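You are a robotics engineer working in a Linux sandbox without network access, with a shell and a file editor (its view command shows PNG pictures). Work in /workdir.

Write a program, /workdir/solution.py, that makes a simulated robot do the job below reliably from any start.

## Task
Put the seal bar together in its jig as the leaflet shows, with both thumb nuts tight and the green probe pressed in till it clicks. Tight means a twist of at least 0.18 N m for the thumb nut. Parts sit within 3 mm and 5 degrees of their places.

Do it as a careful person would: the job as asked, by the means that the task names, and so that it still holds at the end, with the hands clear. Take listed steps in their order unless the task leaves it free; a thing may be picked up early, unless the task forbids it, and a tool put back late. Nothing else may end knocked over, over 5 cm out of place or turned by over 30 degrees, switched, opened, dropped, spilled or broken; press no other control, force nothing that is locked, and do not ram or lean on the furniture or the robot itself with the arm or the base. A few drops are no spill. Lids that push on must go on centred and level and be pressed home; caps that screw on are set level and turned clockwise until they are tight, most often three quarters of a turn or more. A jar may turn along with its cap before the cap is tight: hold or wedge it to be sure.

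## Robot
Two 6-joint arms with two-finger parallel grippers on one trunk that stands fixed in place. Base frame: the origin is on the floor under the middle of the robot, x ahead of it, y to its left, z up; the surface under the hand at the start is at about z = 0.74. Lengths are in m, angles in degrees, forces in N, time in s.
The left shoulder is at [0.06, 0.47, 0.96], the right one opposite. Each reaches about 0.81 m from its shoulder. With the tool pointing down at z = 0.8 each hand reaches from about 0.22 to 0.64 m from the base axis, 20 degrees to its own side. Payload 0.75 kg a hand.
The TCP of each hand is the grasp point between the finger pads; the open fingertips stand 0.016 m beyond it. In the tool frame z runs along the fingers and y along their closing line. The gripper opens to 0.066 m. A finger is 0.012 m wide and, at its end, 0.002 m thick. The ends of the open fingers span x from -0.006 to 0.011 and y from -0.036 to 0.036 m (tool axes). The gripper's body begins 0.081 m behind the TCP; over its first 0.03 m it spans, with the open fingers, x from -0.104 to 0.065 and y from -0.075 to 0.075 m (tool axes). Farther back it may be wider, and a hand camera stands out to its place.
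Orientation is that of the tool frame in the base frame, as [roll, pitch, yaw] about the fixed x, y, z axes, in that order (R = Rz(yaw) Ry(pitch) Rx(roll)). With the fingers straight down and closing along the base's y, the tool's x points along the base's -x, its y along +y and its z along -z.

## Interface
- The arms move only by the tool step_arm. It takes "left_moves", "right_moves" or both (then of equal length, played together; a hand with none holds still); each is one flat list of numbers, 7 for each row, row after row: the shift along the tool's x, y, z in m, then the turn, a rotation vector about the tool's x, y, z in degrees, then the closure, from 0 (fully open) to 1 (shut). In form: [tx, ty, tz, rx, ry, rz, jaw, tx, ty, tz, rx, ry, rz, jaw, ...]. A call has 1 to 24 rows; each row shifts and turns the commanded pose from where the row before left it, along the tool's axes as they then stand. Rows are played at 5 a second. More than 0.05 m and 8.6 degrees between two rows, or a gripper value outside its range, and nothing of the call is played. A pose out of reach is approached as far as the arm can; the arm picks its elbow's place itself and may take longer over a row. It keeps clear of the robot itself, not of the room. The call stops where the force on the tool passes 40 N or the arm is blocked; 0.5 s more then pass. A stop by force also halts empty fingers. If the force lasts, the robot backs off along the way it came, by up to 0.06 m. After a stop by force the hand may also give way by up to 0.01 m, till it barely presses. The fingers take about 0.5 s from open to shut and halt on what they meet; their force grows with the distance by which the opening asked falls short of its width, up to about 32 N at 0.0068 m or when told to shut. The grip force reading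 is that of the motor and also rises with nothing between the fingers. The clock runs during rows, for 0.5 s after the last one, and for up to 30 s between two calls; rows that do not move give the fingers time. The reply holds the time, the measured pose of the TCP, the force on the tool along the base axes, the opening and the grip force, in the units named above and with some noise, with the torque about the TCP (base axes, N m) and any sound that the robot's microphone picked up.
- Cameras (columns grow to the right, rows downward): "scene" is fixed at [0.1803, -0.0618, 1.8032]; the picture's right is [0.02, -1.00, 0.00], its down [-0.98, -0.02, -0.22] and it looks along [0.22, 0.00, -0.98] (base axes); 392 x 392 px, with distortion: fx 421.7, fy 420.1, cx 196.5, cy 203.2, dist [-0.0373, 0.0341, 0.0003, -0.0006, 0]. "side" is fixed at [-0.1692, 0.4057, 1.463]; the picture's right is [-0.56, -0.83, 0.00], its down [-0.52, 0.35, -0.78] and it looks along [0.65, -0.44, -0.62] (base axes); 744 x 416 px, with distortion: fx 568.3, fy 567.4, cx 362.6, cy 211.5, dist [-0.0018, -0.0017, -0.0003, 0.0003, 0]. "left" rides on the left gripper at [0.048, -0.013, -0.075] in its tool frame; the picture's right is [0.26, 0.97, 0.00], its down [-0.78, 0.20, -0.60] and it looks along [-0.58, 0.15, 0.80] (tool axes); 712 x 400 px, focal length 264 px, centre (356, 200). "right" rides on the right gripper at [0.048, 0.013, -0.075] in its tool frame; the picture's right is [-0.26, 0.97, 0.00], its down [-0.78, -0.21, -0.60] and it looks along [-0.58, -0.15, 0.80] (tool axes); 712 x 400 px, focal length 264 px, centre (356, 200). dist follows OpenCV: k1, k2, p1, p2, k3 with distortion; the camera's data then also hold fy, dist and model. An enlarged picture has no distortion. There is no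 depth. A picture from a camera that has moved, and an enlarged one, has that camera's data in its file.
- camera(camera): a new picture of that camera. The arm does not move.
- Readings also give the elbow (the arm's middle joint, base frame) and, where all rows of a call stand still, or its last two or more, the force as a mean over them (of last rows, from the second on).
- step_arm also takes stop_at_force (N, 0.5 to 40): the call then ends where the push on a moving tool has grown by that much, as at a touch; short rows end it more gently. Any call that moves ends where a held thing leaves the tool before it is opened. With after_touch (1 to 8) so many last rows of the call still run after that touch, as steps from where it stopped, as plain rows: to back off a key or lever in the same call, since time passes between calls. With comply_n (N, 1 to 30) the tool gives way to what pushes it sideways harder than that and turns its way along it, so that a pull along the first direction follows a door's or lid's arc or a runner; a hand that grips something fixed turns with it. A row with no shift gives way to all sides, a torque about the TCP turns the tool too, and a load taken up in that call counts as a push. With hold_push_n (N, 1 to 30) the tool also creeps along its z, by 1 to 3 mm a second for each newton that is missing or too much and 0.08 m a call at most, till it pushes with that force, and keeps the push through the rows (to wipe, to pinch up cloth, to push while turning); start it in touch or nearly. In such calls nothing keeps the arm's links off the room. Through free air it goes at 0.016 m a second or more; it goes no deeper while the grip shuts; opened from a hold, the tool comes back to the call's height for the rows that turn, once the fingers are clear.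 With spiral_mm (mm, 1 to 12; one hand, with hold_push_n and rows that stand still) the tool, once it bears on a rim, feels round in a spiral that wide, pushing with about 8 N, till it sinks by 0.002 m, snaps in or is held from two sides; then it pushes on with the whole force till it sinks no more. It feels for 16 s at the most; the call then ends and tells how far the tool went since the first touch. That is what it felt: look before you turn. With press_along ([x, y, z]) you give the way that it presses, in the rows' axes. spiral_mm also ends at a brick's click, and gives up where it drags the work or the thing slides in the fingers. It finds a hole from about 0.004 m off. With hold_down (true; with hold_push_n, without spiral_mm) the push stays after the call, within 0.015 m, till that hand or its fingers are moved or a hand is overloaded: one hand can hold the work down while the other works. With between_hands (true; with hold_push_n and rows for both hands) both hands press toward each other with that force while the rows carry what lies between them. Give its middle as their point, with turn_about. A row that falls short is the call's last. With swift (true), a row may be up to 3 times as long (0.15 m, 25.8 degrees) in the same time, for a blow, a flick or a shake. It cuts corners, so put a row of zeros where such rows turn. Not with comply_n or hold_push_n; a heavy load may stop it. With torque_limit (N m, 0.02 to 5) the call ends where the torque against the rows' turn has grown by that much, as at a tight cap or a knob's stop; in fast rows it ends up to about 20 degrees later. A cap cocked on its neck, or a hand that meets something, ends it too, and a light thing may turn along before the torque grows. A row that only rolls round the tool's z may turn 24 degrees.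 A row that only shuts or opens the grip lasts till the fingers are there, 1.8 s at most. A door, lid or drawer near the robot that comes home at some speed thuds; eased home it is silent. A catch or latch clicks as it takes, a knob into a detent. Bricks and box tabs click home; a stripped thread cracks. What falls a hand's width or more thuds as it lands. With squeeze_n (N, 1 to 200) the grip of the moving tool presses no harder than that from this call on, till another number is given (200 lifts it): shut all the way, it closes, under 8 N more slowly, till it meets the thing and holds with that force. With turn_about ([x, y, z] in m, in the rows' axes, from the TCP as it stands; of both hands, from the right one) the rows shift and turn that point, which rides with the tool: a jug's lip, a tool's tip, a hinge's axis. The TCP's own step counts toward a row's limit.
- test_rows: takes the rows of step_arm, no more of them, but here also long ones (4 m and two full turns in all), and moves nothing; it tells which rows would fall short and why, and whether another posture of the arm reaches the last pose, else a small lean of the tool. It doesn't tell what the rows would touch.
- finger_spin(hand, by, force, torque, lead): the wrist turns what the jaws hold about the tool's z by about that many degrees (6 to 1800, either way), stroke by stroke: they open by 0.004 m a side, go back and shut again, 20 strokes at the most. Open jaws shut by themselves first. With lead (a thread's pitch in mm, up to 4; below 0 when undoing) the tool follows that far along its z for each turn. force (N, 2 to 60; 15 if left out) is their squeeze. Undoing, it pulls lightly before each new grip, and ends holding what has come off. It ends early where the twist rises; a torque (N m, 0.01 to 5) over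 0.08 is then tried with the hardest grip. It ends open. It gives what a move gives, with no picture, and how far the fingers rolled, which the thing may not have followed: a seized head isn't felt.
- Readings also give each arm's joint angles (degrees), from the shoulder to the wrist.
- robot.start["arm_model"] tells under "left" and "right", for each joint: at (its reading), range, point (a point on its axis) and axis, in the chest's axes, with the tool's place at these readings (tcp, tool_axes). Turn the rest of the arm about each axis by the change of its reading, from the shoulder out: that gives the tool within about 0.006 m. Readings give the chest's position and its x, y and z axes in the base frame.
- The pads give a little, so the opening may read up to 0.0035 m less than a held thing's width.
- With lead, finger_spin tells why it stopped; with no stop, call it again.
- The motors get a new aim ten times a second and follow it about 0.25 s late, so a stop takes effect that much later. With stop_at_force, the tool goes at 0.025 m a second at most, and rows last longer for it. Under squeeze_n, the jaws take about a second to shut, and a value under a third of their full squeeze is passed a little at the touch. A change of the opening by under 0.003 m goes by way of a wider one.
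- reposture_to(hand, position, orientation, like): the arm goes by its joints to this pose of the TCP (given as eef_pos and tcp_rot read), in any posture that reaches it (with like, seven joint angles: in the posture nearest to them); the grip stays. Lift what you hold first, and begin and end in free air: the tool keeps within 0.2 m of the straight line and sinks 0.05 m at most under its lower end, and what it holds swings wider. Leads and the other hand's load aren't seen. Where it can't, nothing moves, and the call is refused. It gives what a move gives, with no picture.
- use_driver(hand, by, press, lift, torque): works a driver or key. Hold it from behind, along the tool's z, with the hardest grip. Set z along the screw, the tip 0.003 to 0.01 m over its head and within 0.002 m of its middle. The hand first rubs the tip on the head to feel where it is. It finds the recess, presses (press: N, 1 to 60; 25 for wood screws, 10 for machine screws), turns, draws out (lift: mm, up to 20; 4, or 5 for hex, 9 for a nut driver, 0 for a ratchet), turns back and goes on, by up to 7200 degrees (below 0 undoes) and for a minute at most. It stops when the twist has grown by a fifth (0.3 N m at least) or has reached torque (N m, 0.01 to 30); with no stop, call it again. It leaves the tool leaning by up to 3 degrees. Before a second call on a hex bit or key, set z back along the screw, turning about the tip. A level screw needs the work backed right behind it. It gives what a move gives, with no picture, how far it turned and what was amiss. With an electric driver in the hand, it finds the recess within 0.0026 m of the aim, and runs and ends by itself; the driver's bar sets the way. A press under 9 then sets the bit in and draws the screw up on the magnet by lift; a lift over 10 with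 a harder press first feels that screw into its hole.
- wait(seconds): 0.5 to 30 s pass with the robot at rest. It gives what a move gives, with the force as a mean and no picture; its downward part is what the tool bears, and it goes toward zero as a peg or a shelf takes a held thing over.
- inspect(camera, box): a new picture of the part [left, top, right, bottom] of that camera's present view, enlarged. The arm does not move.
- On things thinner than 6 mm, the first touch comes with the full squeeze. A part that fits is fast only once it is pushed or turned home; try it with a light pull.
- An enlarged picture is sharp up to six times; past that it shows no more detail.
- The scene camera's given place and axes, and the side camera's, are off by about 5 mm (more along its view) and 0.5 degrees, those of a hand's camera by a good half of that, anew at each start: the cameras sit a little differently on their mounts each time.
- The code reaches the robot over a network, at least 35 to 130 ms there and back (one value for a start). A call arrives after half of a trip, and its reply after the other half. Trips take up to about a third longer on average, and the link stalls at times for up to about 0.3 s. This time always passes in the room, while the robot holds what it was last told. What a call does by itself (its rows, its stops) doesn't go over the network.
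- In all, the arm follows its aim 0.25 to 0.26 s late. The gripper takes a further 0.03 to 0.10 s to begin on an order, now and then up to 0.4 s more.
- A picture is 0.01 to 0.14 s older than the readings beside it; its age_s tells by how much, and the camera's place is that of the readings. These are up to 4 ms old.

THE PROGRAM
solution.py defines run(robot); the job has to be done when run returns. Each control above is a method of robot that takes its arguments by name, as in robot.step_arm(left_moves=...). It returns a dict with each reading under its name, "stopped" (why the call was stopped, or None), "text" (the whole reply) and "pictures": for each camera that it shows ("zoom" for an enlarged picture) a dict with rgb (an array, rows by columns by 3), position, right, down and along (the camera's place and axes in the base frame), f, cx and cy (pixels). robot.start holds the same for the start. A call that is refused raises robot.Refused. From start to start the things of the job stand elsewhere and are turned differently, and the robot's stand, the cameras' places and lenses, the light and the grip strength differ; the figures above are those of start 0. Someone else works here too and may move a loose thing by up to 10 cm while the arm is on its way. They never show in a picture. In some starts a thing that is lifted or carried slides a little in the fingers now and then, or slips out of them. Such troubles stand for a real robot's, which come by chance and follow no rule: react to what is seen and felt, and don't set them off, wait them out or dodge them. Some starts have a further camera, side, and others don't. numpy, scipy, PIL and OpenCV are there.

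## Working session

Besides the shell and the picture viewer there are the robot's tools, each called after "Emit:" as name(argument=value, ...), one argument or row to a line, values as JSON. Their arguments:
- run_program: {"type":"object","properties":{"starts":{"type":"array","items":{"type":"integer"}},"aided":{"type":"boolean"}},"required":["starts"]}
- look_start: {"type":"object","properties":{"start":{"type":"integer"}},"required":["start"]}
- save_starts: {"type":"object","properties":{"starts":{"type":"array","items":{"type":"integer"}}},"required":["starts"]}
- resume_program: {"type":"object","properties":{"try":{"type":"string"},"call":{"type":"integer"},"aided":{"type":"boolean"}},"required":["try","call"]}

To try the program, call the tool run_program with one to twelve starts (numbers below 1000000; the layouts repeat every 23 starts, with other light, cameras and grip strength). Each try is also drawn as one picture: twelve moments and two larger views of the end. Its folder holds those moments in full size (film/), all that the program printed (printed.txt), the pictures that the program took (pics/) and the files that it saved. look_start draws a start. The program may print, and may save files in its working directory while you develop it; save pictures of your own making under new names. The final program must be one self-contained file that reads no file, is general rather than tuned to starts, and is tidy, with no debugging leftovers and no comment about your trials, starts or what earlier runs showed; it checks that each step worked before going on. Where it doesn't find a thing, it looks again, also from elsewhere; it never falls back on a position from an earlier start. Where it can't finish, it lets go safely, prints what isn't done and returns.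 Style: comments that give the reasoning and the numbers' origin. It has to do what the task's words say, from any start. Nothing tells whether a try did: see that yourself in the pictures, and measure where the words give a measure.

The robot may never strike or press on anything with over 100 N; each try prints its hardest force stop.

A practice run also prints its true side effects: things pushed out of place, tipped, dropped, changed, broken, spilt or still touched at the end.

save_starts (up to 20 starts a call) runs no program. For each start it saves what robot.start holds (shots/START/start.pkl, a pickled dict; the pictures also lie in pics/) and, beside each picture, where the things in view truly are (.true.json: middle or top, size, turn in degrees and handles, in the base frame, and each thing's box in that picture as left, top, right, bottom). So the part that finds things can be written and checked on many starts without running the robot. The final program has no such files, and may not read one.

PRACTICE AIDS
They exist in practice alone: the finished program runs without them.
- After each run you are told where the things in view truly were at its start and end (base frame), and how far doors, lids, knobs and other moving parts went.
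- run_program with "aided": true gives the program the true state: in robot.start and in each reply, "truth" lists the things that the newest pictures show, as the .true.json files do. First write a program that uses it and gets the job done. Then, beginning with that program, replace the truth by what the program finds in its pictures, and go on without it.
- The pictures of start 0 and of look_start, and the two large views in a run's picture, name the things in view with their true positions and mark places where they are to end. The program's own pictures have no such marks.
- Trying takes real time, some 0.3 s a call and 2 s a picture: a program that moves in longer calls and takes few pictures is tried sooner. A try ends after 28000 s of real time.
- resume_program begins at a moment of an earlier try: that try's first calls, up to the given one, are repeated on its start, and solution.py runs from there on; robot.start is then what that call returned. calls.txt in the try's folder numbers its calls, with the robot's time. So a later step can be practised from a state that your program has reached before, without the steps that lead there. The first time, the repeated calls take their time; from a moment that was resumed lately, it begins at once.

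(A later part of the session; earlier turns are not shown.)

```bash
cd /workdir && cat src/a_geo.py src/c_shapes.py src/d_arm.py
```

```text
from copy import copy
from functools import cached_property, partial
from itertools import product

import numpy as np
import cv2
from scipy.spatial import ConvexHull
from scipy.spatial.transform import Rotation

MM = 1e-3
TABLE = 0.74                                    # height of the bench top
EX, EY, EZ = np.eye(3)
rad, deg, norm, inv, span = np.radians, np.degrees, np.linalg.norm, np.linalg.inv, np.linspace


# ---------------------------------------------------------------- geometry

def unit(v):
    v = np.asarray(v, float)
    return v / norm(v, axis=-1, keepdims=True)


def rot(axis, angle):
    """Rotation matrix about a unit axis; the angle in degrees."""
    x, y, z = axis
    k = np.array([[0, -z, y], [z, 0, -x], [-y, x, 0]])
    return np.eye(3) + np.sin(rad(angle)) * k + (1 - np.cos(rad(angle))) * k @ k


def frame(p=(0, 0, 0), R=np.eye(3)):
    """A pose as a 4 x 4 matrix, or a stack of them."""
    T = np.zeros(np.broadcast_shapes(np.shape(p)[:-1], np.shape(R)[:-2]) + (4, 4))
    T[..., :3, :3], T[..., :3, 3], T[..., 3, 3] = R, p, 1
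    return T


def apply(T, points):
    return np.asarray(points, float) @ T[:3, :3].T + T[:3, 3]


def shifted(T, d):
    return frame(T[..., :3, 3] + d, T[..., :3, :3])


def twist(x, pivot):
    """The motion that turns by the rotation vector x[3:] about pivot, then shifts by x[:3]."""
    R = Rotation.from_rotvec(x[3:]).as_matrix()
    return frame(pivot - R @ pivot + x[:3], R)


def offset(A, B):
    """Shift and rotation vector, in base axes, that lead from pose A to pose B."""
    return np.r_[B[:3, 3] - A[:3, 3], Rotation.from_matrix(B[:3, :3] @ A[:3, :3].T).as_rotvec()]


def between(A, B, t):
    return twist(offset(A, B) * t, A[:3, 3]) @ A


def heading(v):
    return deg(np.arctan2(v[1], v[0]))


def wrap(angle, period=360):
    return (angle + period / 2) % period - period / 2


class Solid:
    """A convex body, given by its corners and kept as half-spaces."""

    def __init__(self, corners, planes=None):
        self.corners = np.asarray(corners, float)
        if planes is None:
            planes = np.unique(ConvexHull(self.corners).equations.round(7), axis=0)
        self.planes = planes

    def at(self, T):
        return Solid(apply(T, self.corners), self.planes @ inv(T))

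    def distance(self, points):
        """Distance of points from the body, negative inside; too small beside an edge."""
        return (points @ self.planes[:, :3].T + self.planes[:, 3]).max(-1)

    def hides(self, eye, points, margin=-0.2 * MM):
        """Which points the body, grown by margin, hides from the eye."""
        start = self.planes[:, :3] @ eye + self.planes[:, 3] - margin
        rate = (points - eye) @ self.planes[:, :3].T
        t = -start / np.where(abs(rate) < 1e-12, 1e-12, rate)
        enter = np.where(rate < 0, t, 0).max(1)
        leave = np.where(rate >= 0, t, 1).min(1)
        return np.maximum(enter, 0) < np.minimum(leave, 1)


def box(x, y, z):
    """A box between the given limits, in mm."""
    return Solid(np.array([[a, b, c] for a in x for b in y for c in z]) * MM)


def skin(solids, step):
    """Points about step mm apart on the surfaces of solids."""
    points = []
    for solid in solids:
        for a, b, c in solid.corners[ConvexHull(solid.corners).simplices]:
            n = int(max(norm(b - a), norm(c - a), norm(c - b)) / (0.7 * step * MM)) + 1
            i, j = np.triu_indices(n + 1)
            points.append(a + np.outer(n - j, b - a) / n + np.outer(i, c - a) / n)
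    points = np.vstack([s.corners for s in solids] + points)
    _, first = np.unique(np.rint(points / (0.7 * step * MM)), axis=0, return_index=True)
    return np.vstack([s.corners for s in solids] + [points[first]])


def ring(axis, n):
    """n unit vectors round an axis."""
    u = unit(np.cross(axis, EX if abs(axis[0]) < 0.9 else EY))
    a = (np.arange(n) + 0.5) * 2 * np.pi / n
    return np.outer(np.cos(a), u) + np.outer(np.sin(a), np.cross(axis, u))


# ---------------------------------------------------------------- the things
# Sizes in mm, measured in enlarged pictures.

BAR_TOP, CLAMP_TOP, PLATE_TOP, STUD_TOP, STUD_Y, GROOVE_X = 28, 44, 54, 67, 52, 16


def make_bar():
    """The bar in its jig.  Origin: on the bench under the middle hole; the black block is at -y."""
    s, top = Shape(), BAR_TOP
    s.block((-27, 27), (-85, 85), (8, top), BRASS)
    s.block((-29, 29), (-113, -85), (8, top), DARK)
    # The grooves interrupt the rim at which the brass meets the block.
    across_groove = (abs(s.edges[:, 1] + 85 * MM) < 1e-6) & (abs(abs(s.edges[:, 0]) - GROOVE_X * MM) < 9.5 * MM)
    s.edges = s.edges[~across_groove]
    s.circle((0, 0, top), EZ, 2.9, BRASS, hole=True)
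    for side in (-1, 1):
        x = side * GROOVE_X
        for wall in (-1, 1):
            s.line((x + wall * 6.5, -85, top), (x + wall * 6.5, 77, top), wall * EX, EZ, BRASS, 6)
            s.line((x + wall * 9.05, -106, top), (x + wall * 9.05, -86, top), wall * EX, EZ, ANY)
        s.line((x - 6, 77.2, top), (x + 6, 77.2, top), EY, EZ, BRASS, 2)
        s.line((x - 8, -106.8, top), (x + 8, -106.8, top), -EY, EZ, ANY, 2)
        s.tube((0, side * STUD_Y, top), (0, side * STUD_Y, PLATE_TOP), 2.95, ANY, (False, False))
        s.tube((0, side * STUD_Y, PLATE_TOP), (0, side * STUD_Y, STUD_TOP - 2), 2.85, ANY, (False, False))
        s.solids += [box((side * 28, side * 38), (y - 11, y + 11), (8, 18)) for y in (-62, 62)]
    s.block((-42, 42), (-128.2, 100.1), (0, 6.7), LIGHT, "z")
    s.solids += [box((-20, 20), (-124, 96), (8, 18)), box((-12, 12), (-152, 124), (0, 5))]
    s.patch(span(-24, 24, 5), span(-82, 82, 20), top, BRASS)
    s.patch(span(-26, 26, 6), span(-110, -88, 4), top, DARK)
    s.patch((-39, 39), span(-124, 96, 20), 8, LIGHT)
    s.patch(span(-38, 38, 8), (-126, 98), 8, LIGHT)
    s.patch((-48, 48), span(-124, 96, 20), 0, BLUE)
    s.patch((-38, -28, -18, 18, 28, 38), (-134, 106), 0, BLUE)
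    return s


def make_heater():
    """Along y, about its middle; the ceramic end is at -y."""
    s = Shape()
    s.tube((0, -71, 0), (0, 90, 0), 6.25, ANY, (False, True))
    s.tube((0, -90, 0), (0, -71.3, 0), 8.5, LIGHT)
    s.patch((-4, 0, 4), span(-64, 86, 12), 3, ANY)
    s.patch((-6, 0, 6), span(-86, -72, 4), 5, LIGHT)
    s.patch((-13, 13), span(-90, -74, 5), 0, BLUE)
    s.patch((-11, 11), span(80, 92, 5), 0, BLUE)
    s.patch(span(-9, 9, 5), (-99, 99), 0, BLUE)
    return s


def make_slab(thickness, colour):
    """The clamp or the plate: along y, about the middle of its underside."""
    s = Shape()
    s.block((-27, 27), (-80, 80), (0.7, thickness), BROWN if colour == BROWN else ANY)
    for y in (-STUD_Y, 0, STUD_Y):
        s.circle((0, y, thickness), EZ, 3.55, colour, hole=True)
    s.patch((-23, -10, 10, 23), span(-76, 76, 12), thickness, colour)
    s.patch((-35, 35), span(-76, 76, 12), thickness / 2, BLUE)
    s.patch(span(-22, 22, 8), (-76, 76), thickness, colour)
    s.patch(span(-24, 24, 8), (-88, 88), thickness / 2, BLUE)
    return s


def make_nut():
    """Upright, about the middle of its underside."""
    s = Shape()
    s.tube((0, 0, 6.4), (0, 0, 19), 13.8, ANY)
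    s.tube((0, 0, 0), (0, 0, 6.4), 7.4, ANY, (True, False))
    s.circle((0, 0, 19), EZ, 3.45, ANY, hole=True)
    for x, y, _ in ring(EZ, 12):
        s.patch(11 * x, 11 * y, 19, ANY)
        s.patch(6 * x, 6 * y, 19, ANY)
        s.patch(21 * x, 21 * y, 12, BLUE)
    return s


def make_probe():
    """Along y, about the middle of its handle; the tip is at -y."""
    s = Shape()
    s.tube((0, -13, 0), (0, 11, 0), 9, GREEN, (True, False))
    s.tube((0, 11, 0), (0, 14, 0), 6.5, GREEN, (False, True))
    s.tube((0, -19, 0), (0, -13, 0), 8, ANY, (True, False))
    s.tube((0, -50, 0), (0, -19, 0), 2.5, ANY, (False, False))
    s.tube((0, -52, 0), (0, -50, 0), 1.3, ANY, (True, False))
    s.patch((-6, 0, 6), span(-11, 11, 6), 5, GREEN)
    s.patch((-3, 3), -17, 5, ANY)
    s.patch(0, span(-49, -23, 10), 2, ANY)
    s.patch((-14, 14), span(-14, 14, 4), 0, BLUE)
    s.patch((-7, 7), span(-48, -28, 3), 0, BLUE)
    s.patch((-6, 0, 6), 20, 0, BLUE)
    return s


def make_rack():
    """The heaters' rack, about the middle of its foot."""
    s = Shape()
    s.block((-50.4, 50.4), (-73, 73), (0, 3), LIGHT, "z")
    s.solids += [box((-45, 45), (y - 5.5, y + 5.5), (3, 23)) for y in (-55, 55)]
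    s.patch((-46, -10, 0, 10, 46), span(-66, 66, 8), 3, ANY)
    s.patch((-58, 58), span(-66, 66, 10), 0, BLUE)
    s.patch((-46, -9, 0, 9, 46), (-81, 81), 0, BLUE)
    return s


def make_stand():
    """The probe's stand, a block between two flat ears, about the middle of its foot."""
    s = Shape()
    s.block((-18, 18), (-18, 18), (0.5, 40), ANY)
    s.block((-12, 12), (-40, 40), (0, 3.5), ANY, "z")
    s.circle((0, 0, 40), EZ, 3.3, ANY, hole=True)
    s.solids.append(box((-6, 6), (-36, 36), (3, 6)))
    s.patch(span(-14, 14, 4), span(-14, 14, 4), 40, LIGHT)
    s.patch((-8, 8), (-36, -24, 24, 36), 3.5, ANY)
    s.patch((-8, 8), (-50, 50), 0, BLUE)
    s.patch((-22, 22), (-42, 42), 0, BLUE)
    s.patch((-38, 38), (-10, 0, 10), 20, BLUE)
    return s


def fingertips(gap):
    """The edges of the last 20 mm of the fingers, which the hand's camera sees against the bench."""
    s = Shape()
    for side in (-1, 1):
        y = side * (gap / MM / 2 - 0.43)
        s.line((-4.9, y, 16), (4.9, y, 16), -EZ, -side * EY, DARK, 0.7)
        s.line((-4.9, y, 16), (-11.65, y + side * 1.8, -4), EX, -side * EY, DARK, 1)
        s.line((4.9, y + side * 2.05, 16), (8.85, y + side * 10.9, -4), -side * EY, EX, DARK, 1)
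    return s


def fingers(gap):
    """The two fingers as wedges, in the tool's frame."""
    blade = [(-5, 16, 2), (5, 16, 2), (-12, -4, 8), (-22, -56, 27), (17, -38, 26), (-18, -80, 27), (15, -80, 27)]
    knuckle = [(17, -38, 25), (26, -50, 27), (27, -60, 27), (15, -66, 27), (-19, -66, 27), (-30, -58, 27),
               (-30, -42, 25), (-18, -36, 22)]
    return [Solid([np.array([x, side * (gap / MM / 2 + y), z]) * MM for x, z, thick in part for y in (0, thick)])
            for side in (-1, 1) for part in (blade, knuckle)]


# The rest of the hand: rail, motor, the camera in use and the spare one opposite; and the arm.
GRIPPER = [box((-24, 20), (-76, 76), (-108, -80)), box((-34, 26), (-30, 30), (-215, -100)),
           box((46, 63), (-24, 24), (-96, -78)),
           Solid([np.array([x, y, z]) * MM for y in (-25, 25) for x, z in
                  ((-107, -95), (-116, -118), (-70, -138), (-30, -140), (-30, -115), (-62, -110))])]
LOWER_ARM, UPPER_ARM = box((-40, 40), (-48, 48), (-330, 20)), box((-100, 40), (-55, 55), (-330, 45))
BAR, RACK, STAND = make_bar(), make_rack(), make_stand()
DECK = box((0, 184), (-600, 600), (700, 841))   # the robot's own, in the base frame


# ---------------------------------------------------------------- the arms
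# Link lengths follow from robot.start["arm_model"].  The joints are waist, shoulder, elbow,
# forearm roll, wrist pitch and tool roll, in radians about z, y, y, z, y, z.

ELBOW, FOREARM, HAND = np.array([0.0595, 0, 0.3]), 0.3, 0.1998
UPPER, STRAIGHT = norm(ELBOW), np.arctan2(ELBOW[0], ELBOW[2])
# Inside the joints' ranges, and clear of the straight elbow and the straight wrist.
LOWEST = rad([-120, -60, deg(STRAIGHT) + 9, -110, 16, -171])
HIGHEST = rad([120, 68.5, 160, 110, 120, 171])
# Half the play that friction leaves between a joint and its aim.
SLACK = rad([0.27, 0.58, 0.33, 0.13, 0.15, 0.15])
MOST_SAG = rad([1, 3, 6, 2.5, 3.5, 2.5])        # a longer lag comes from a touch, not from the load
STIFFNESS = np.array([60, 265, 227, 80, 70, 10])  # N m per radian of lag behind the aim
WIDEST = 0.066


class Trouble(Exception):
    """A step did not work out; the job looks again and tries anew."""


def spin(axis, angles):
    return Rotation.from_rotvec(np.multiply.outer(angles, axis)).as_matrix()


def links(q, side):
    """Frames at the elbow, the wrist and the TCP, for one set of joints or a stack."""
    q0, q1, q2, q3, q4, q5 = np.asarray(q).T
    upper = spin(EZ, q0) @ spin(EY, q1)
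    fore = upper @ spin(EY, q2) @ spin(EZ, q3)
    tool = fore @ spin(EY, q4) @ spin(EZ, q5)
    elbow = shoulder(side) + upper @ ELBOW
    wrist = elbow + FOREARM * fore[..., 2]
    return frame(elbow, upper), frame(wrist, fore), frame(wrist + HAND * tool[..., 2], tool)


def shoulder(side):
    return np.array([0.06, -0.47 * side, 0.96])


def solve_joints(T, side):
    """The joints, elbow up, for a pose of the TCP or a stack; out of reach the elbow is straight."""
    x, y, z = (T[..., :3, 3] - HAND * T[..., :3, 2] - shoulder(side)).T
    bend = np.arccos(np.clip((x * x + y * y + z * z - UPPER ** 2 - FOREARM ** 2) / (2 * UPPER * FOREARM), -1, 1))
    waist = np.arctan2(y, x)
    lift = np.arctan2(np.hypot(x, y), z) - np.arctan2(FOREARM * np.sin(bend), UPPER + FOREARM * np.cos(bend))
    W = np.swapaxes(spin(EZ, waist) @ spin(EY, lift + bend), -1, -2) @ T[..., :3, :3]
    return np.stack([waist, lift - STRAIGHT, bend + STRAIGHT, np.arctan2(W[..., 1, 2], W[..., 0, 2]),
                     np.arccos(np.clip(W[..., 2, 2], -1, 1)), np.arctan2(W[..., 2, 1], -W[..., 2, 0])], -1)


def leaning(azimuth, tilt, roll=0):
    """The tool tilted from straight down toward an azimuth; at roll 0 its camera is underneath."""
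    return rot(EZ, azimuth) @ rot(EY, 180 - tilt) @ rot(EZ, roll)


def jacobian(function, x):
    """How the pose function(x) moves with each number in x."""
    here = function(x)
    return np.array([offset(here, function(x + d)) for d in 1e-5 * np.eye(len(x))]).T / 1e-5


class Arm:
    """One arm.  Its poses are true ones, of the point between the fingertips' middles: the
    readings are corrected by what the hand's camera has seen of the bar."""

    # What may be off, as seen from the hand's camera: the joints' zeros, the hand on the
    # wrist, and the shoulder's place against the scene camera's idea of the bar.
    DOUBT = np.r_[rad([1.5, 1.3, 1.3, 4, 2.5, 2.5]), spread(2, 0.3), np.array([7, 7, 3]) * MM]

    def __init__(self, robot, name):
        self.robot, self.name = robot, name
        self.side = 1 if name == "right" else -1
        self.errors, self.doubt, self.sightings = np.zeros(15), np.diag(self.DOUBT ** 2), []
        self.read(robot.start)
        self.aim, self.opening = self.q, self.gap
        self.sag, self.slack = np.zeros(6), SLACK
        self.heard = ""
        self.given_mount = inv(self.reading) @ camera_pose(robot.start["pictures"][name])
        self.mount = shifted(self.given_mount, -5 * MM * EX)

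    # -- where the hand is

    def read(self, reply):
        self.reply = reply
        self.gap = reply[self.name + "_finger_gap"]
        # Friction blurs these two by 6 N and 0.2 N m; the sideways forces it drowns.
        self.upthrust, self.twist = reply[self.name + "_contact_force"][2], reply[self.name + "_moment"][2]
        # The joints are given to 0.1 degree only, a millimetre at the hand; the pose refines them.
        self.q = rad(np.delete(reply[self.name + "_joint angles"], 2)) * [self.side, 1, 1, self.side, 1, self.side]
        self.refine(self.reading, 0.03)

    @property
    def reading(self):
        turned = Rotation.from_euler("xyz", self.reply[self.name + "_tcp_rot"], degrees=True)
        return frame(self.reply[self.name + "_eef_pos"], turned.as_matrix())

    def refine(self, reading, doubt):
        """Fit the joints, known to so many degrees, to a reading of the TCP's pose."""
        J = jacobian(lambda q: links(q, self.side)[2], self.q)
        noise = np.diag(spread(0.05, 0.03) ** 2) / rad(doubt) ** 2
        self.q = self.q + J.T @ np.linalg.solve(J @ J.T + noise, offset(links(self.q, self.side)[2], reading))

    def track(self, picture):
        """The joints creep at rest; the place given with the hand's picture tells how far."""
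        self.refine(camera_pose(picture) @ inv(self.given_mount), 0.2)

    def pose_at(self, q, errors=None):
        e = self.errors if errors is None else errors
        return shifted(links(q + e[:6], self.side)[2] @ twist(e[6:12], np.zeros(3)), e[12:])

    def joints_for(self, T):
        e = self.errors
        return solve_joints(shifted(T, -e[12:]) @ inv(twist(e[6:12], np.zeros(3))), self.side) - e[:6]

    def room(self, q):
        """How far joints are from their limits, in degrees; below 0 they are beyond."""
        q_true = q + self.errors[:6] * [0, 0, 1, 0, 0, 0]
        return deg(np.minimum(np.minimum(q, q_true) - LOWEST, HIGHEST - q).min(-1))

    @property
    def pose(self):
        return self.pose_at(self.q)

    def pose_doubt(self):
        """Standard deviations of the hand's pose."""
        J = jacobian(lambda e: self.pose_at(self.q, e), self.errors)
        return np.hypot(np.sqrt(np.diag(J @ self.doubt @ J.T)), spread(1, 0.25))

    def learn(self, true_pose, cov):
        """Take in a sighting of where the hand truly is, and fit the errors to all so far."""
        cov = cov + np.diag(spread(0.8, 0.2) ** 2)
        self.sightings.append((self.q, true_pose @ self.mount, inv(cov)))
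        for _ in range(3):
            information, pull = np.diag(self.DOUBT ** -2), -self.errors / self.DOUBT ** 2
            for q, camera, weight in self.sightings:
                J = jacobian(lambda e: self.pose_at(q, e), self.errors)
                information += J.T @ weight @ J
                pull += J.T @ weight @ offset(self.pose_at(q), camera @ inv(self.mount))
            self.doubt = inv(information)
            self.errors = self.errors + self.doubt @ pull

    def solids(self, whole=True):
        """The whole arm, or just the fingers."""
        elbow, wrist, _ = (shifted(T, self.errors[12:]) for T in links(self.q + self.errors[:6], self.side))
        rest = [UPPER_ARM.at(elbow), LOWER_ARM.at(wrist)] + [s.at(self.pose) for s in GRIPPER]
        return [s.at(self.pose) for s in fingers(self.gap)] + (rest if whole else [])

    def looking_at(self, point, azimuth, tilt, roll, distance):
        """The pose from which the camera sees a point just beyond the open fingertips."""
        R = leaning(azimuth, tilt, roll)
        return frame(point - R @ (unit([-0.25, -0.09 * self.side, 1]) * distance + self.mount[:3, 3]), R)

    # -- moving

    def divided(self, path, shift, turn):
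        """The joint path, with its steps halved till none is longer than so many mm and degrees."""
        path = np.array(path)
        while True:
            poses = links(path, self.side)[2]
            steps = inv(poses[:-1]) @ poses[1:]
            turns = np.maximum(Rotation.from_matrix(steps[:, :3, :3]).magnitude(), abs(np.diff(path, axis=0)).max(1))
            long = np.flatnonzero((norm(steps[:, :3, 3], axis=1) > shift * MM) | (deg(turns) > turn))
            if len(long) == 0:
                return path
            path = np.insert(path, long + 1, (path[long] + path[long + 1]) / 2, 0)

    def play(self, aims, **options):
        """Send joint aims as rows.  Returns why the robot stopped, if it did."""
        aims = self.divided([self.aim, *aims], 45, 8)[1:]
        for first in range(0, len(aims), 24):
            poses = links(np.vstack([self.aim, aims[first:first + 24]]), self.side)[2]
            steps = inv(poses[:-1]) @ poses[1:]
            rows = np.c_[steps[:, :3, 3], Rotation.from_matrix(steps[:, :3, :3]).as_rotvec(degrees=True),
                         [np.clip(1 - self.opening / WIDEST, 0, 1)] * len(steps)]
            self.read(self.robot.step_arm(**{self.name + "_moves": rows.ravel().tolist()}, **options))
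            self.heard += "".join(line for line in self.reply["text"].splitlines() if line.startswith("heard"))
            if self.reply["stopped"]:
                self.aim = self.q
                return self.reply["stopped"]
            self.aim = aims[first:first + 24][-1]
        return None

    def lead(self, q, way):
        """Aim minus joint at which each joint begins to move the given way (1 or -1; 0 gives the
        middle of its slack).  The shoulder sags and rubs more the farther the wrist is out."""
        out = UPPER * np.sin(q[..., 1] + STRAIGHT) + FOREARM * np.sin(q[..., 1] + q[..., 2]) - 0.42
        lead = self.sag + way * self.slack
        lead[..., 1] += rad(1.9 * way[..., 1] - 3.8) * out
        return lead

    def per_newton(self, q):
        """The change of the aims that pushes straight down with 1 N.  Aiming lower would also push
        sideways, where the arm is stiffer; so each joint gets its share."""
        return -jacobian(self.pose_at, q)[2] / STIFFNESS

    def follow(self, path, pace=20, free=True, bear=0, **options):
        """Go through joint positions at pace mm a row, on the way bearing down with so many newtons.
        What a free move falls short by corrects the leads; but joints also stick and slip by
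        chance, so only a part of it is believed."""
        qs = self.divided([self.q, *path], pace, min(7.5, 0.4 * pace + 2))
        way = np.diff(qs, axis=0)
        way = np.sign(way) * (abs(way) > rad(0.03))
        aims = qs[1:] + self.lead(qs[1:], way)
        lower = [bear * self.per_newton(q) for q in qs[1:]] if bear else 0
        stopped = self.play(np.vstack([aims + lower, aims[-1]]), **options)
        if free and not stopped:
            short, way = qs[-1] - self.q, way[-1]
            # The waist bears no weight, so only an obstacle holds it back by 15 mm.
            if abs(short[0]) * norm(self.pose[:2, 3] - shoulder(self.side)[:2]) > 15 * MM:
                self.relax()
                return "the " + self.name + " hand has met something"
            stuck = (self.q - qs[0]) * way < rad(0.05) * abs(way)
            far = abs(qs[-1] - qs[0]).max() > rad(5)
            this_way, other_way = (0.8, 0.8) if far else (np.where(stuck, 1, 0.55), np.where(stuck, 0.2, 0.25))
            slack = np.clip(self.slack + way * (this_way - other_way) * short / 2, 0.5 * SLACK, 2 * SLACK)
            self.sag = np.clip(self.sag + this_way * short - way * (slack - self.slack), -MOST_SAG, MOST_SAG)
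            self.slack = slack
        return stopped

    def index_on(self, path):
        return norm(path - self.q, axis=1).argmin()

    def retrace(self, path):
        """Go back to the beginning of a path that the arm is on."""
        self.follow(path[self.index_on(path)::-1], 25)

    def line(self, goal, start=None):
        """Joint positions along the straight line to a pose."""
        start = self.pose if start is None else start
        step = offset(start, goal)
        n = int(max(norm(step[:3]) / (10 * MM), deg(norm(step[3:])) / 5)) + 1
        return self.joints_for(np.array([between(start, goal, t) for t in span(0, 1, n + 1)[1:]]))

    def move(self, goal, pace=10, **options):
        path = self.line(goal)
        if self.room(path).min() < -3.5:
            raise Trouble("a move is out of reach")
        stopped = self.follow(path, pace, **options)
        if stopped:
            raise Trouble(stopped)

    def settle(self, goal, within):
        """Creep up to a pose till the hand is within so many mm of it sideways, counting a
        turn as it shows 50 mm from the TCP.  The height matters less.  It gives up on meeting something."""
        for _ in range(10):
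            if norm(offset(self.pose, goal) * [1, 1, 0.4, 0.03, 0.03, 0.05]) < within * MM:
                break
            leads = self.sag, self.slack
            self.move(goal)
            if self.upthrust > 10:
                self.sag, self.slack = leads
                self.relax()
                break

    def sink(self, tool, step):
        """Go down toward the tool pose till it is reached or the hand stalls.  Returns what is left."""
        stalls, left, leads = 0, self.pose[2, 3] - tool[2, 3], (self.sag, self.slack)
        while stalls < 3 and left > 0.7 * MM and self.upthrust < 8:
            goal = shifted(tool, max(left - step * MM, 0) * EZ)
            if self.room(self.joints_for(goal)) < -0.7:
                break
            self.move(goal, 3)
            before, left = left, self.pose[2, 3] - tool[2, 3]
            stalls = stalls + 1 if before - left < 0.6 * MM else 0
            # What the hand falls short by against a thing says nothing about its joints.
            leads = leads if stalls else (self.sag, self.slack)
            dprint('      sink', show(tool, self.pose), self.upthrust)
        self.sag, self.slack = leads
        return left

    def push(self, line, force):
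        """Push straight down with so many newtons more, and undo any drift off the line."""
        drift = np.linalg.solve(jacobian(self.pose_at, self.q), offset(self.pose, line) * [1, 1, 0, 1, 1, 1])
        return self.play(np.array([self.aim + force * self.per_newton(self.q) + 0.7 * drift] * 2))

    def grip(self, opening, rows=3, **options):
        """Work the fingers with the arm at rest."""
        self.opening = opening
        return self.play(np.array([self.aim] * rows), **options)

    def relax(self):
        """Put the aims in the middle of the slack, where the joints neither push nor creep."""
        self.play(np.array([self.q + self.lead(self.q, np.zeros(6))]))

    def way_to(self, goal, ground, load):
        """Joint positions that lead to a pose, lifted at both ends as far as it takes to clear the
        ground.  Only going up and down may the hand pass things as closely as it does at those ends."""
        points = np.vstack([skin(fingers(self.opening), 6), skin(GRIPPER, 12), *load])

        def clearance(a, b, radius):
            return ground.clearance(self.pose_at(span(a, b, 3 + int(deg(abs(b - a).max()) / 0.7))), points, radius).min()

        def lifts(end):
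            q, inward = self.joints_for(end), unit((shoulder(self.side) - end[:3, 3]) * [1, 1, 0])
            least = min(clearance(q, q, 2), 3 * MM) - 2 * MM
            for back, up in ((0, 0), (0, 15), (0, 30), (5, 45), (10, 60), (20, 100), (60, 60), (40, 150), (120, 150)):
                lifted = np.clip(self.joints_for(shifted(end, (back * inward + up * EZ) * MM)), LOWEST, HIGHEST) if up else q
                if clearance(lifted, lifted, 10) > 12 * MM and clearance(q, lifted, 2) > least:
                    yield back + up, [lifted]

        for (rise, first), (fall, last) in sorted(product(lifts(self.pose), lifts(goal)), key=lambda way: way[0][0] + way[1][0]):
            if clearance(*first, *last, 10) > 12 * MM:
                return first * (rise > 0) + last * (fall > 0) + [self.joints_for(goal)]
        return None

    def travel(self, goal, ground, load=(), pace=25, beside=()):
        """Go to a pose with a load of points, if possible passing above the other arm's solids beside it.
        Where it starts under them, the robot itself keeps its arms apart."""
        if self.room(self.joints_for(goal)) < -2:
            raise Trouble("a pose is out of reach")
        way = self.way_to(goal, ground.plus(beside), load) or self.way_to(goal, ground, load)
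        stopped = self.follow(way, pace) if way else "there is no clear way for the " + self.name + " hand"
        if stopped:
            raise Trouble(stopped)
```

```bash
cd /workdir && cat src/e_bench.py src/f_eyes.py src/g_plan.py
```

```text
# ---------------------------------------------------------------- the bench

# The plan of the bench, in cells of 1 mm: rows along x, columns along y.
CORNER = np.array([0.1, -0.7])
GRID = np.dstack(np.mgrid[:820, :1400]) * MM + CORNER


def cells(points):
    """Row and column of the plan under each point."""
    index = np.clip(np.rint((points[..., :2] - CORNER) / MM), 0, np.array(GRID.shape[:2]) - 1)
    return tuple(np.moveaxis(index.astype(int), -1, 0))


def disc(radius):
    return cv2.getStructuringElement(cv2.MORPH_ELLIPSE, (2 * radius + 1, 2 * radius + 1))


def wider_than(mask, radius):
    """The parts of a mask into which a disc of that radius fits."""
    core = cv2.distanceTransform(mask.astype(np.uint8), cv2.DIST_L2, 5) > radius
    return cv2.distanceTransform((~core).astype(np.uint8), cv2.DIST_L2, 5) <= radius + 1


def plan_view(shots, height):
    """The colours that the pictures show, laid on a level plane so high above the bench."""
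    points = np.dstack([GRID[::2, ::2], np.full(GRID[::2, ::2].shape[:2], TABLE + height)])
    plan = np.full(points.shape[:2], UNSEEN, np.uint8)
    for shot in shots:
        plan = np.where(plan == UNSEEN, shot.plan(points), plan)
    return plan.repeat(2, 0).repeat(2, 1)


def candidates(shape, rest, shots, yaws, count=4):
    """The poses on the bench, the likeliest first, at which the shape's patches lie on their
    colours.  rest is its pose over the point of the bench top that it stands on."""
    points, colour = apply(rest, shape.patches[:, :3]), shape.patches[:, 3].astype(int)
    own = np.flatnonzero(colour != BLUE)
    plan = plan_view(shots, points[own, 2].mean())
    suits = np.stack([cv2.blur(SUITS[c][plan], (3, 3)) for c in range(len(SUITS))])
    # Only where its innermost patch fits, on things much smaller than the leaflet.
    key = own[norm(points[own, :2], axis=1).argmin()]
    likely = (suits[colour[key]] > 0.7) & ~wider_than(plan != BLUE, 75)
    where = GRID[::3, ::3][likely[::3, ::3]]
    if len(where) == 0:
        return []
    scores = np.array([suits[(colour, *cells(where[:, None] + ((points - points[key]) @ rot(EZ, yaw).T)[:, :2]))]
                       .mean(1) for yaw in yaws])
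    found = []
    while len(found) < count and scores.max() > 0.62:
        turn, k = np.unravel_index(scores.argmax(), scores.shape)
        R = rot(EZ, yaws[turn])
        found.append(frame(np.r_[where[k] - (R @ points[key])[:2], TABLE], R) @ rest)
        scores[:, norm(where - where[k], axis=1) < 20 * MM] = 0
    return found


class Relief:
    """How high things stand on the bench, for keeping the hand and its load clear of them."""

    def __init__(self, heights):
        self.heights, self.grown = heights, {}

    def plus(self, solids):
        heights = self.heights.copy()
        for solid in solids:
            (top, left), (bottom, right) = np.transpose(cells(np.array([solid.corners.min(0), solid.corners.max(0)])))
            area = np.s_[top:bottom + 1, left:right + 1]
            roofs = solid.planes[solid.planes[:, 2] > 0.02]
            z = (-(GRID[area] @ roofs[:, :2].T + roofs[:, 3]) / roofs[:, 2]).min(-1)
            inside = solid.distance(np.dstack([GRID[area], z])) < 0.5 * MM
            heights[area] = np.where(inside, np.maximum(z, heights[area]), heights[area])
        return Relief(heights)

    def clearance(self, poses, points, radius):
        """For each pose, how high its lowest point is over whatever lies within radius mm of it.
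        A negative radius lets it slip past rims."""
        if radius not in self.grown:
            self.grown[radius] = (cv2.dilate if radius > 0 else cv2.erode)(self.heights, disc(abs(radius)))
        lowest = []
        for batch in np.array_split(poses.reshape(-1, 4, 4), 1 + poses.size // 1600):
            placed = points @ batch[:, :3, :3].swapaxes(1, 2) + batch[:, None, :3, 3]
            lowest.append((placed[..., 2] - self.grown[radius][cells(placed)]).min(1))
        return np.concatenate(lowest).reshape(poses.shape[:-2])


def relief(shots, bar, known):
    """The relief of all but the known solids, and the free part of the bench.  What is not
    blue stands on the bench, and its width tells its height: the plate's thin rest is 10 mm
    high, the leaflet and the bin behind the bar are walls, and anything between gets 48 mm."""
    plan, eye = plan_view(shots, 0), shots[0].pose[:3, 3]
    explained = np.zeros_like(plan)
    for solid in known:
        rays = solid.corners - eye
        shadow = np.vstack([eye + rays * (TABLE - eye[2]) / rays[:, 2:], solid.corners])
        cv2.fillConvexPoly(explained, cv2.convexHull(np.transpose(cells(shadow)[::-1]).astype(np.int32)), 1)
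    other = np.isin(plan, (BRASS, BROWN, GREEN, LIGHT)) & (GRID[..., 0] > 0.21) & (cv2.dilate(explained, disc(4)) == 0)
    heights = np.full(plan.shape, TABLE, np.float32)
    heights[wider_than(other, 3.2)] = TABLE + 11 * MM
    heights[wider_than(other, 11.5)] = TABLE + 48 * MM
    heights[wider_than(other & (GRID[..., 0] > bar[0, 3]), 35)] = TABLE + 0.27
    # The floor is blue too, so only what lies near the bar counts as free bench.
    near = (abs(GRID - bar[:2, 3]) < (0.21, 0.42)).all(-1)
    free = near & ~wider_than((plan != BLUE) & (cv2.dilate(explained, disc(4)) == 0), 3.2)
    return Relief(heights).plus([DECK]), free


# ---------------------------------------------------------------- the cameras

class Eyes:
    """The scene camera and the hands' cameras, all tied to the bar."""

    def __init__(self, robot, arms):
        self.robot, self.arms, self.start = robot, arms, robot.start["pictures"]
        self.scene_pose = camera_pose(self.start["scene"])
        self.tint, self.rng = {}, np.random.default_rng(0)

    def pose(self, camera):
        arm = self.arms.get(camera)
        return arm.pose @ arm.mount if arm else self.scene_pose

    def shot(self, camera, box=None):
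        """A new picture of the whole view or of a part; enlarging takes out the distortion."""
        rows, columns = self.start[camera]["rgb"].shape[:2]
        box = [0, 0, columns, rows] if box is None else [float(b) for b in box]
        picture = self.robot.inspect(camera=camera, box=box)["pictures"]["zoom"]
        if camera not in self.tint:
            self.tint[camera] = bench_tint(picture["rgb"])
        if camera in self.arms:
            self.arms[camera].track(picture)
        screens = [s for arm in self.arms.values() for s in arm.solids(whole=arm.name != camera)]
        return Shot(picture, self.pose(camera), self.tint[camera], screens)

    def close_up(self, camera, points, margin=10 * MM):
        """A picture enlarged, up to six times, to the points and a margin round them."""
        view = self.start[camera]
        size = np.array(view["rgb"].shape[1::-1])
        local = apply(inv(self.pose(camera)), points)
        local = local[local[:, 2] > 0.02]
        if len(local) == 0:
            return self.shot(camera)
        uv = view["f"] * local[:, :2] / local[:, 2:] + [view["cx"], view["cy"]]
        border = view["f"] * margin / local[:, 2].mean()
        low, high = np.clip(uv.min(0) - border, 0, size), np.clip(uv.max(0) + border, 0, size)
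        half = size * max(1 / 6, ((high - low) / size).max()) / 2
        middle = np.clip((low + high) / 2, half, size - half)
        return self.shot(camera, np.r_[middle - half, middle + half])

    def overview(self):
        """The scene camera's view in four quarters."""
        size = np.array(self.start["scene"]["rgb"].shape[1::-1])
        return [self.shot("scene", np.r_[corner, corner + 0.52 * size])
                for corner in 0.48 * size * np.array([[0, 0], [0, 1], [1, 0], [1, 1]])]

    def find_bar(self):
        """The bar's pose; the scene camera's is corrected to agree with it."""
        for guess in candidates(BAR, frame(), self.overview(), range(0, 360, 4), 2):
            shot = self.close_up("scene", apply(guess, BAR.patches[:, :3]))
            bar = locate(BAR, guess, [shot], spread((5, 5, 0.01), (0.01, 0.01, 3))).pose
            fit = locate(BAR, bar, [shot], spread(5, 0.5), self.scene_pose[:3, 3])
            if fit.share > 0.45:
                self.scene_pose = bar @ inv(fit.pose) @ self.scene_pose
                return bar
        raise Trouble("the seal bar is not in view")

    def find_fingertips(self, arm):
        """Measure how the hand's camera sits against the fingers.  The known opening gives the scale."""
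        arm.grip(0.04, 4)
        tips = fingertips(arm.gap)
        shot = self.close_up(arm.name, apply(arm.pose, tips.edges[:, :3]), 6 * MM)
        shot.pose, shot.screens = arm.mount, []
        fit = max((match_edges(tips, frame((x * MM, y * MM, 0)), frame(), [shot], spread(3, 0.1), np.zeros(3), [],
                               (3, 2, 1.5, 1, 0.7, 0.5, 0.3)) for x in (-4, 0, 4) for y in (-4, 0, 4)),
                  key=lambda fit: fit.found)
        if fit.share > 0.8:
            arm.mount = inv(fit.pose) @ arm.mount
        arm.grip(WIDEST)
        return fit.share > 0.8

    def sight(self, arm, stack, bar, load=(), detail=None, guide=None):
        """Let the hand's camera tell from the bar where the hand truly is.  Returns its pictures,
        tied to the bar and last to the guide, a piece of it: one of the whole and one of the
        detail; none if it can't make the bar out."""
        shots = [self.close_up(arm.name, apply(bar, BAR.patches[:, :3]), 4 * arm.pose_doubt()[:3].max() + 5 * MM)]
        shots += [] if detail is None else [self.close_up(arm.name, detail, 20 * MM)]
        hand = arm.pose
        fit = locate(stack, bar, shots, 1.3 * arm.pose_doubt(), hand[:3, 3], load)
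        if fit.share < 0.45 or fit.found < 80:
            return []
        for shot in shots:
            shot.pose = bar @ inv(fit.pose) @ shot.pose
        arm.learn(bar @ inv(fit.pose) @ hand, fit.cov)
        if guide:
            fit = match_edges(guide, bar, bar, shots[-1:], spread(0.6, 0.01), bar[:3, 3],
                              stack.solids_at(bar) + load, (1.5, 1, 0.7, 0.5))
            shots[-1].pose = bar @ inv(fit.pose) @ shots[-1].pose
        return shots

    def lookout(self, arm, shape, pose, stack, bar, ground):
        """The pose from which a hand's camera sees the bar well and adds most to what the scene
        camera sees of a part over it, keeping well clear of the other arm."""
        other = [s for a in self.arms.values() if a is not arm for s in a.solids()]
        solids, load, prior = stack.solids_at(bar), shape.solids_at(pose), np.diag(spread(1.5, 1.5) ** -2)
        known = prior + 0.3 * View(self.start["scene"], self.scene_pose, other).information(shape, pose, solids)
        to_bar = apply(bar, [0, 0, 0.02]) - pose[:3, 3]
        point = pose[:3, 3] + 0.4 * to_bar * (norm(to_bar) < 0.15)
        azimuth = heading(point - shoulder(arm.side))
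        poses = np.array([arm.looking_at(point, azimuth + aside, tilt, roll, distance) for aside, tilt, roll, distance
                          in product(range(-75, 76, 15), (15, 30, 45), (-40, 0, 40), (0.25, 0.3, 0.35))])
        poses = poses[arm.room(arm.joints_for(poses)) > 5]
        poses = poses[ground.clearance(poses, skin(fingers(WIDEST) + GRIPPER, 15), 25) > 30 * MM]
        if len(poses) == 0:
            raise Trouble("there is no room to look from")
        lever = np.r_[1, 1, 1, [np.ptp(shape.edges[:, :3], axis=0).max() / 3] * 3]

        def doubt(T):
            view = View(self.start[arm.name], T @ arm.mount, other + [s.at(T) for s in fingers(WIDEST)])
            cov = inv(known + view.information(shape, pose, solids)) + inv(prior + view.information(stack, bar, load))
            return np.diag(cov) @ lever ** 2 * (0.2 + norm(view.pose[:3, 3] - point))
        return min(self.rng.permutation(poses)[:90], key=doubt)


# ---------------------------------------------------------------- how to hold things

class Kind:
    """A kind of part.  It is pinched across its x, and seats are its places in the bar's frame."""

    def __init__(self, name, shape, width, rest, yaws, seats, above, turns, grips, costs, shallower=0, fall=0, proud=0):
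        self.name, self.shape, self.width = name, shape, width * MM
        self.yaws = yaws                        # the ways it may point on the bench
        self.rest = frame(rest * MM * EZ)       # as it lies on the bench
        self.seats = [frame(np.array(seat[:3]) * MM, rot(EX, seat[3])) for seat in seats]
        self.above = above * MM                 # over its seat by this much, it touches nothing
        self.turns = frame(R=np.array(turns))   # those that leave it looking the same
        self.shallower = shallower * MM         # how much higher it may be pinched
        self.fall = fall * MM                   # from how high it may be let go
        self.proud = proud * MM                 # how high it stands till it is turned or pressed home
        self.skin = skin(shape.solids, 6)
        self.middle = (self.skin.min(0) + self.skin.max(0)) / 2
        body = np.array([apply(grip, BODY) for grip in grips])
        apart = np.min([solid.distance(body).min(1) for solid in shape.solids], axis=0) > 4 * MM
        self.grips, self.costs = np.array(grips)[apart], np.array(costs)[apart]


def pinches(places, height, lowest, leans, rolls, off_centre):
    """Poses of the tool in a part's frame, and their costs.  The tool leans about the closing
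    line and aims at (0, place, height); the lower corner of a fingertip gets down to lowest."""
    grips, costs = [], []
    for place, lean, roll in product(places, leans, rolls):
        R = rot(EX, lean) @ leaning(90, 0, roll)
        beyond = (height - lowest - 5 * abs(np.sin(rad(lean)))) / np.cos(rad(lean))
        grips.append(frame((np.array([0, place, height]) + R[:, 2] * (beyond - 16)) * MM, R))
        costs.append(off_centre * abs(place) + (lean / 25) ** 2)
    return grips, costs


def nut_pinches():
    """The grips on a nut's disc from above, and those from below for a nut that has turned over."""
    (above, costs), (below, _) = pinches((0,), 13, 4, LEANS, (0,), 0), pinches((0,), 6, 1, LEANS, (0,), 0)
    return above + [frame(19 * MM * EZ, rot(EX, 180)) @ grip for grip in below], 2 * costs


BODY = skin(GRIPPER, 12)
LEANS, HALF_TURN = range(-56, 57, 4), [np.eye(3), rot(EZ, 180)]
# The fingers cannot follow a heater into its groove, so it rolls the last millimetres by itself.
HEATER = Kind("heater", make_heater(), 12.5, 7.3, range(0, 360, 3), [(x, -14.5, BAR_TOP, 0) for x in (GROOVE_X, -GROOVE_X)], 12,
              [rot(EY, a) for a in range(0, 360, 6)], *pinches(range(-30, 46, 10), 0, -4, LEANS, (0, 180), 0.15), shallower=1.5, fall=9)
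CLAMP = Kind("clamp", make_slab(16, LIGHT), 54, 0, range(0, 180, 3), [(0, 0, BAR_TOP, 0)], STUD_TOP - BAR_TOP,
             HALF_TURN, *pinches(range(-48, 49, 6), 10, 2, LEANS, (0,), 0.4), shallower=7, fall=10)
PLATE = Kind("plate", make_slab(10, BROWN), 54, 0, range(0, 180, 3), [(0, 0, CLAMP_TOP, 0)], STUD_TOP - CLAMP_TOP,
             HALF_TURN, *pinches(range(-48, 49, 6), 7, 1.5, LEANS, (0,), 0.2), shallower=2.5, fall=4)
NUT = Kind("nut", make_nut(), 27.3, 0, [0], [(0, y, PLATE_TOP, 0) for y in (STUD_Y, -STUD_Y)], STUD_TOP - PLATE_TOP,
           [rot(EZ, a) for a in range(0, 360, 10)], *nut_pinches(), shallower=5, proud=6)
# The probe lies down but goes in upright, so the tool leans toward its tip both times.
PROBE = Kind("probe", make_probe(), 18, 9, range(0, 360, 6), [(0, 0, PLATE_TOP + 19, 90)], 33,
             [rot(EY, a) for a in range(0, 360, 10)], *pinches((2,), 0, -6.5, LEANS, (0, 180), 0), shallower=5.7, proud=14)


def come_to_rest(kind, middle, R, up, ground):
    """A part turned by R whose middle is on a line of sight, lowered along it till it touches
    and tipped so that it gets lowest."""
    pitches = [0] if kind is NUT else range(-32, 33, 4)
    rolls = range(-48, 49, 8) if kind in (CLAMP, PLATE) else [0]
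    turned = np.array([R @ rot(EX, pitch) @ rot(EY, roll) for pitch, roll in product(pitches, rolls)])
    heights = np.full(len(turned), TABLE + 0.13)
    for _ in range(30):
        poses = frame(middle + np.outer(heights - middle[2], up) - turned @ kind.middle, turned)
        heights -= np.clip(ground.clearance(poses, kind.skin[::1 + len(kind.skin) // 500], -2), 0, 6 * MM)
    return poses[heights.argmin()]


def ways_to_lie(kind, pose, up, ground):
    """The poses in which a fallen part may be if it shows at this one.  A nut may also stand
    on its head or its rim, or lean on rim and boss; a rod's two ends are easily confused."""
    if kind is NUT:
        turns = [np.eye(3), rot(EX, 180)] + [rot(EZ, yaw) @ rot(EX, tilt) for tilt in (45, 90) for yaw in range(0, 360, 40)]
    else:
        turns = [turn @ pose[:3, :3] for turn in HALF_TURN[:1 if kind in (CLAMP, PLATE) else 2]]
    return [come_to_rest(kind, apply(pose, kind.middle), R, up, ground) for R in turns]


def hand_room(poses, opening, ground):
    """For poses of the hand: by how much it must be raised for the fingers to clear the
    ground, and a mark for the room that the whole hand then has (minus infinity: too little)."""
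    points = skin(fingers(opening), 5)
    raised = np.maximum(0, 0.9 * MM - ground.clearance(poses, points, 1))
    poses = shifted(poses, np.outer(raised, EZ))
    mark = 4 * (ground.clearance(poses, points, 5) > 0) + np.clip(ground.clearance(poses, BODY, 12) / MM, -10, 16) / 3
    return raised, np.where(ground.clearance(poses, BODY, 5) > 3 * MM, mark, -np.inf)


def rate(arm, kind, grips, pose, ground, opening, give, heights=(0, 0.03), grace=0):
    """For each grip of a part at this pose: the mark of the best way to hold it so, and the
    tool's pose then.  The tool may stay higher by give, and must reach the two heights above it.
    A grip never comes out quite as planned, so one already made gets some mm and degrees of grace."""
    tools = pose @ kind.turns @ grips[:, None]
    marks = np.full(tools.shape[:2], -np.inf)
    fit = (tools[..., 2, 2] < -0.2) & (abs(tools[..., 2, 1]) < (0.7 if kind is HEATER else 0.35))
    if fit.any():
        room = np.minimum(*(arm.room(arm.joints_for(shifted(tools[fit], up * EZ))) for up in heights)) + grace
        fit[fit], room = room > 0, room[room > 0]
    if fit.any():
        raised, mark = hand_room(tools[fit], opening, ground)
        # One finger lower than the other, or the hand held higher, makes the grip less sure.
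        mark += 2.5 * np.sqrt(np.minimum(room, 14)) - 12 * abs(tools[fit][:, 2, 1]) - raised / MM
        marks[fit] = np.where(raised <= give + grace * MM, mark, -np.inf)
        tools[fit] = shifted(tools[fit], np.outer(raised, EZ))
    return marks.max(1), tools[np.arange(len(tools)), marks.argmax(1)]


def rate_place(arm, kind, grips, target, ground, grace=0):
    return rate(arm, kind, grips, target, ground, kind.width + 5 * MM, max(kind.fall, kind.proud),
                (kind.fall, kind.above + 5 * MM), grace)


class Move:
    """One arm taking a part from the tool pose pick, with the fingers so far open, to a target."""

    def __init__(self, mark, arm, pick, opening, target):
        self.mark, self.arm, self.pick, self.opening, self.target = mark, arm, pick, opening, target


def plan_move(arms, kind, pose, target, ground, whim=0):
    """The best move of a part to the target in one grip, or None.  The marks are shaken
    by whim, so that a grip that has failed is not chosen over and over."""
    moves, rng = [], np.random.default_rng(whim)
    for arm in arms:
        there = rate_place(arm, kind, kind.grips, target, ground)[0] - kind.costs
        good = np.argsort(-there)[:min(120, np.isfinite(there).sum())]
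        for spare, cost in ((12, 0), (6, 5)) if len(good) else ():
            opening = min(WIDEST, kind.width + spare * MM)
            here, picks = rate(arm, kind, kind.grips[good], pose, ground, opening, kind.shallower)
            marks = here + there[good] - cost + whim * rng.uniform(-1, 1, len(good))
            if np.isfinite(marks.max()):
                moves.append(Move(marks.max(), arm, picks[marks.argmax()], opening, target))
    return max(moves, key=lambda move: move.mark, default=None)


def can_take(arms, kind, pose, ground):
    opening = min(WIDEST, kind.width + 6 * MM)
    return any(np.isfinite(rate(arm, kind, kind.grips, pose, ground, opening, kind.shallower)[0].max()) for arm in arms)


def spots(kind, pose, free, ground, seat):
    """Poses on free parts of the bench; first the roomy ones in front of the bar, where both arms
    reach.  One grip turns a nut by a quarter at the most, so from its head it is set on its rim."""
    room = cv2.distanceTransform((free & (ground.heights < TABLE + MM)).astype(np.uint8), cv2.DIST_L2, 5) * MM
    rest, yaws = kind.rest, [yaw for yaw in kind.yaws if yaw % 30 == 0]
    if kind is NUT and pose[2, 2] < -0.5:
        rest, yaws = frame(kind.width / 2 * EZ, rot(EX, 90)), range(0, 360, 30)
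    found = []
    for (x, y), yaw in product(GRID[::30, ::30][room[::30, ::30] > 0.02], yaws):
        T = frame((x, y, TABLE), rot(EZ, yaw)) @ rest
        margin = room[cells(apply(T, kind.skin))].min()
        if margin > 8 * MM:
            away = np.hypot(x - min(0.4, seat[0, 3] - 0.12), y - 0.5 * seat[1, 3])
            found.append((away + 10 * max(0, 22 * MM - margin), T))
    return [T for _, T in sorted(found, key=lambda spot: spot[0])]


def plan_detour(arms, kind, pose, seat, ground, free, whim):
    """A move to a place on the bench from which some arm can bring the part to its seat."""
    found = []
    for spot in spots(kind, pose, free, ground, seat)[:250] if can_take(arms, kind, pose, ground) else ():
        first = plan_move(arms, kind, pose, spot, ground, whim)
        second = first and plan_move(arms, kind, spot, seat, ground)
        if second:
            found.append((first.mark + second.mark, first))
            if len(found) == 6:
                break
    return max(found, key=lambda f: f[0])[1] if found else None


def plan_stroke(arms, seat, ground):
    """The arm and the tool's poses for the longest clockwise stroke round a nut on this seat.
    Few studs can be reached from straight above, so the leaning hand swings round the stud."""
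    turns, strokes = frame(seat[:3, 3], spin(EZ, rad(np.arange(360, -360, -4)))), []
    for arm, grip, cost in ((arm, *pair) for arm in arms for pair in zip(*pinches((0,), 15, 6, LEANS, (0,), 0))):
        tools = turns @ grip
        fit = np.minimum(*(arm.room(arm.joints_for(shifted(tools, up * EZ))) for up in (0, 0.02))) > 2
        fit[fit] = ground.clearance(tools[fit], BODY, 12) > 8 * MM
        ends = np.flatnonzero(np.diff(np.r_[0, fit, 0])).reshape(-1, 2)
        strokes += [(min(last - first, 46) - cost, arm, tools[first:last][:46]) for first, last in ends if last - first > 6]
    if not strokes:
        raise Trouble("no hand can turn it")
    return max(strokes, key=lambda stroke: stroke[0])[1:]


def plan_press(arms, point, ground):
    """The arm and the most upright pose that put the lower corner of the shut fingertips on a point."""
    leaned = [rot(EX, lean) @ leaning(90, 0) for lean in LEANS]
    leaned = np.array([frame(R=R) @ frame(np.array([np.clip(40 * R[2, 0], -4, 4), 0, -16]) * MM) for R in leaned])
    tools = (frame(point, spin(EZ, rad(np.arange(0, 360, 10)))) @ leaned[:, None]).reshape(-1, 4, 4)
    marks = np.clip(ground.clearance(tools, BODY, 12) / MM, 0, 40) / 8 - 40 * tools[:, 2, 2]
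    presses = []
    for arm in arms:
        # To press hard, the soft arm must aim some 40 mm below what it touches.
        room = np.minimum(*(arm.room(arm.joints_for(shifted(tools, up * EZ))) for up in (-0.04, 0.03)))
        presses += [(mark, arm, tool) for mark, tool in zip((marks + np.minimum(room, 10))[room > 0], tools[room > 0])]
    if not presses:
        raise Trouble("no hand can press it")
    return max(presses, key=lambda press: press[0])[1:]
```

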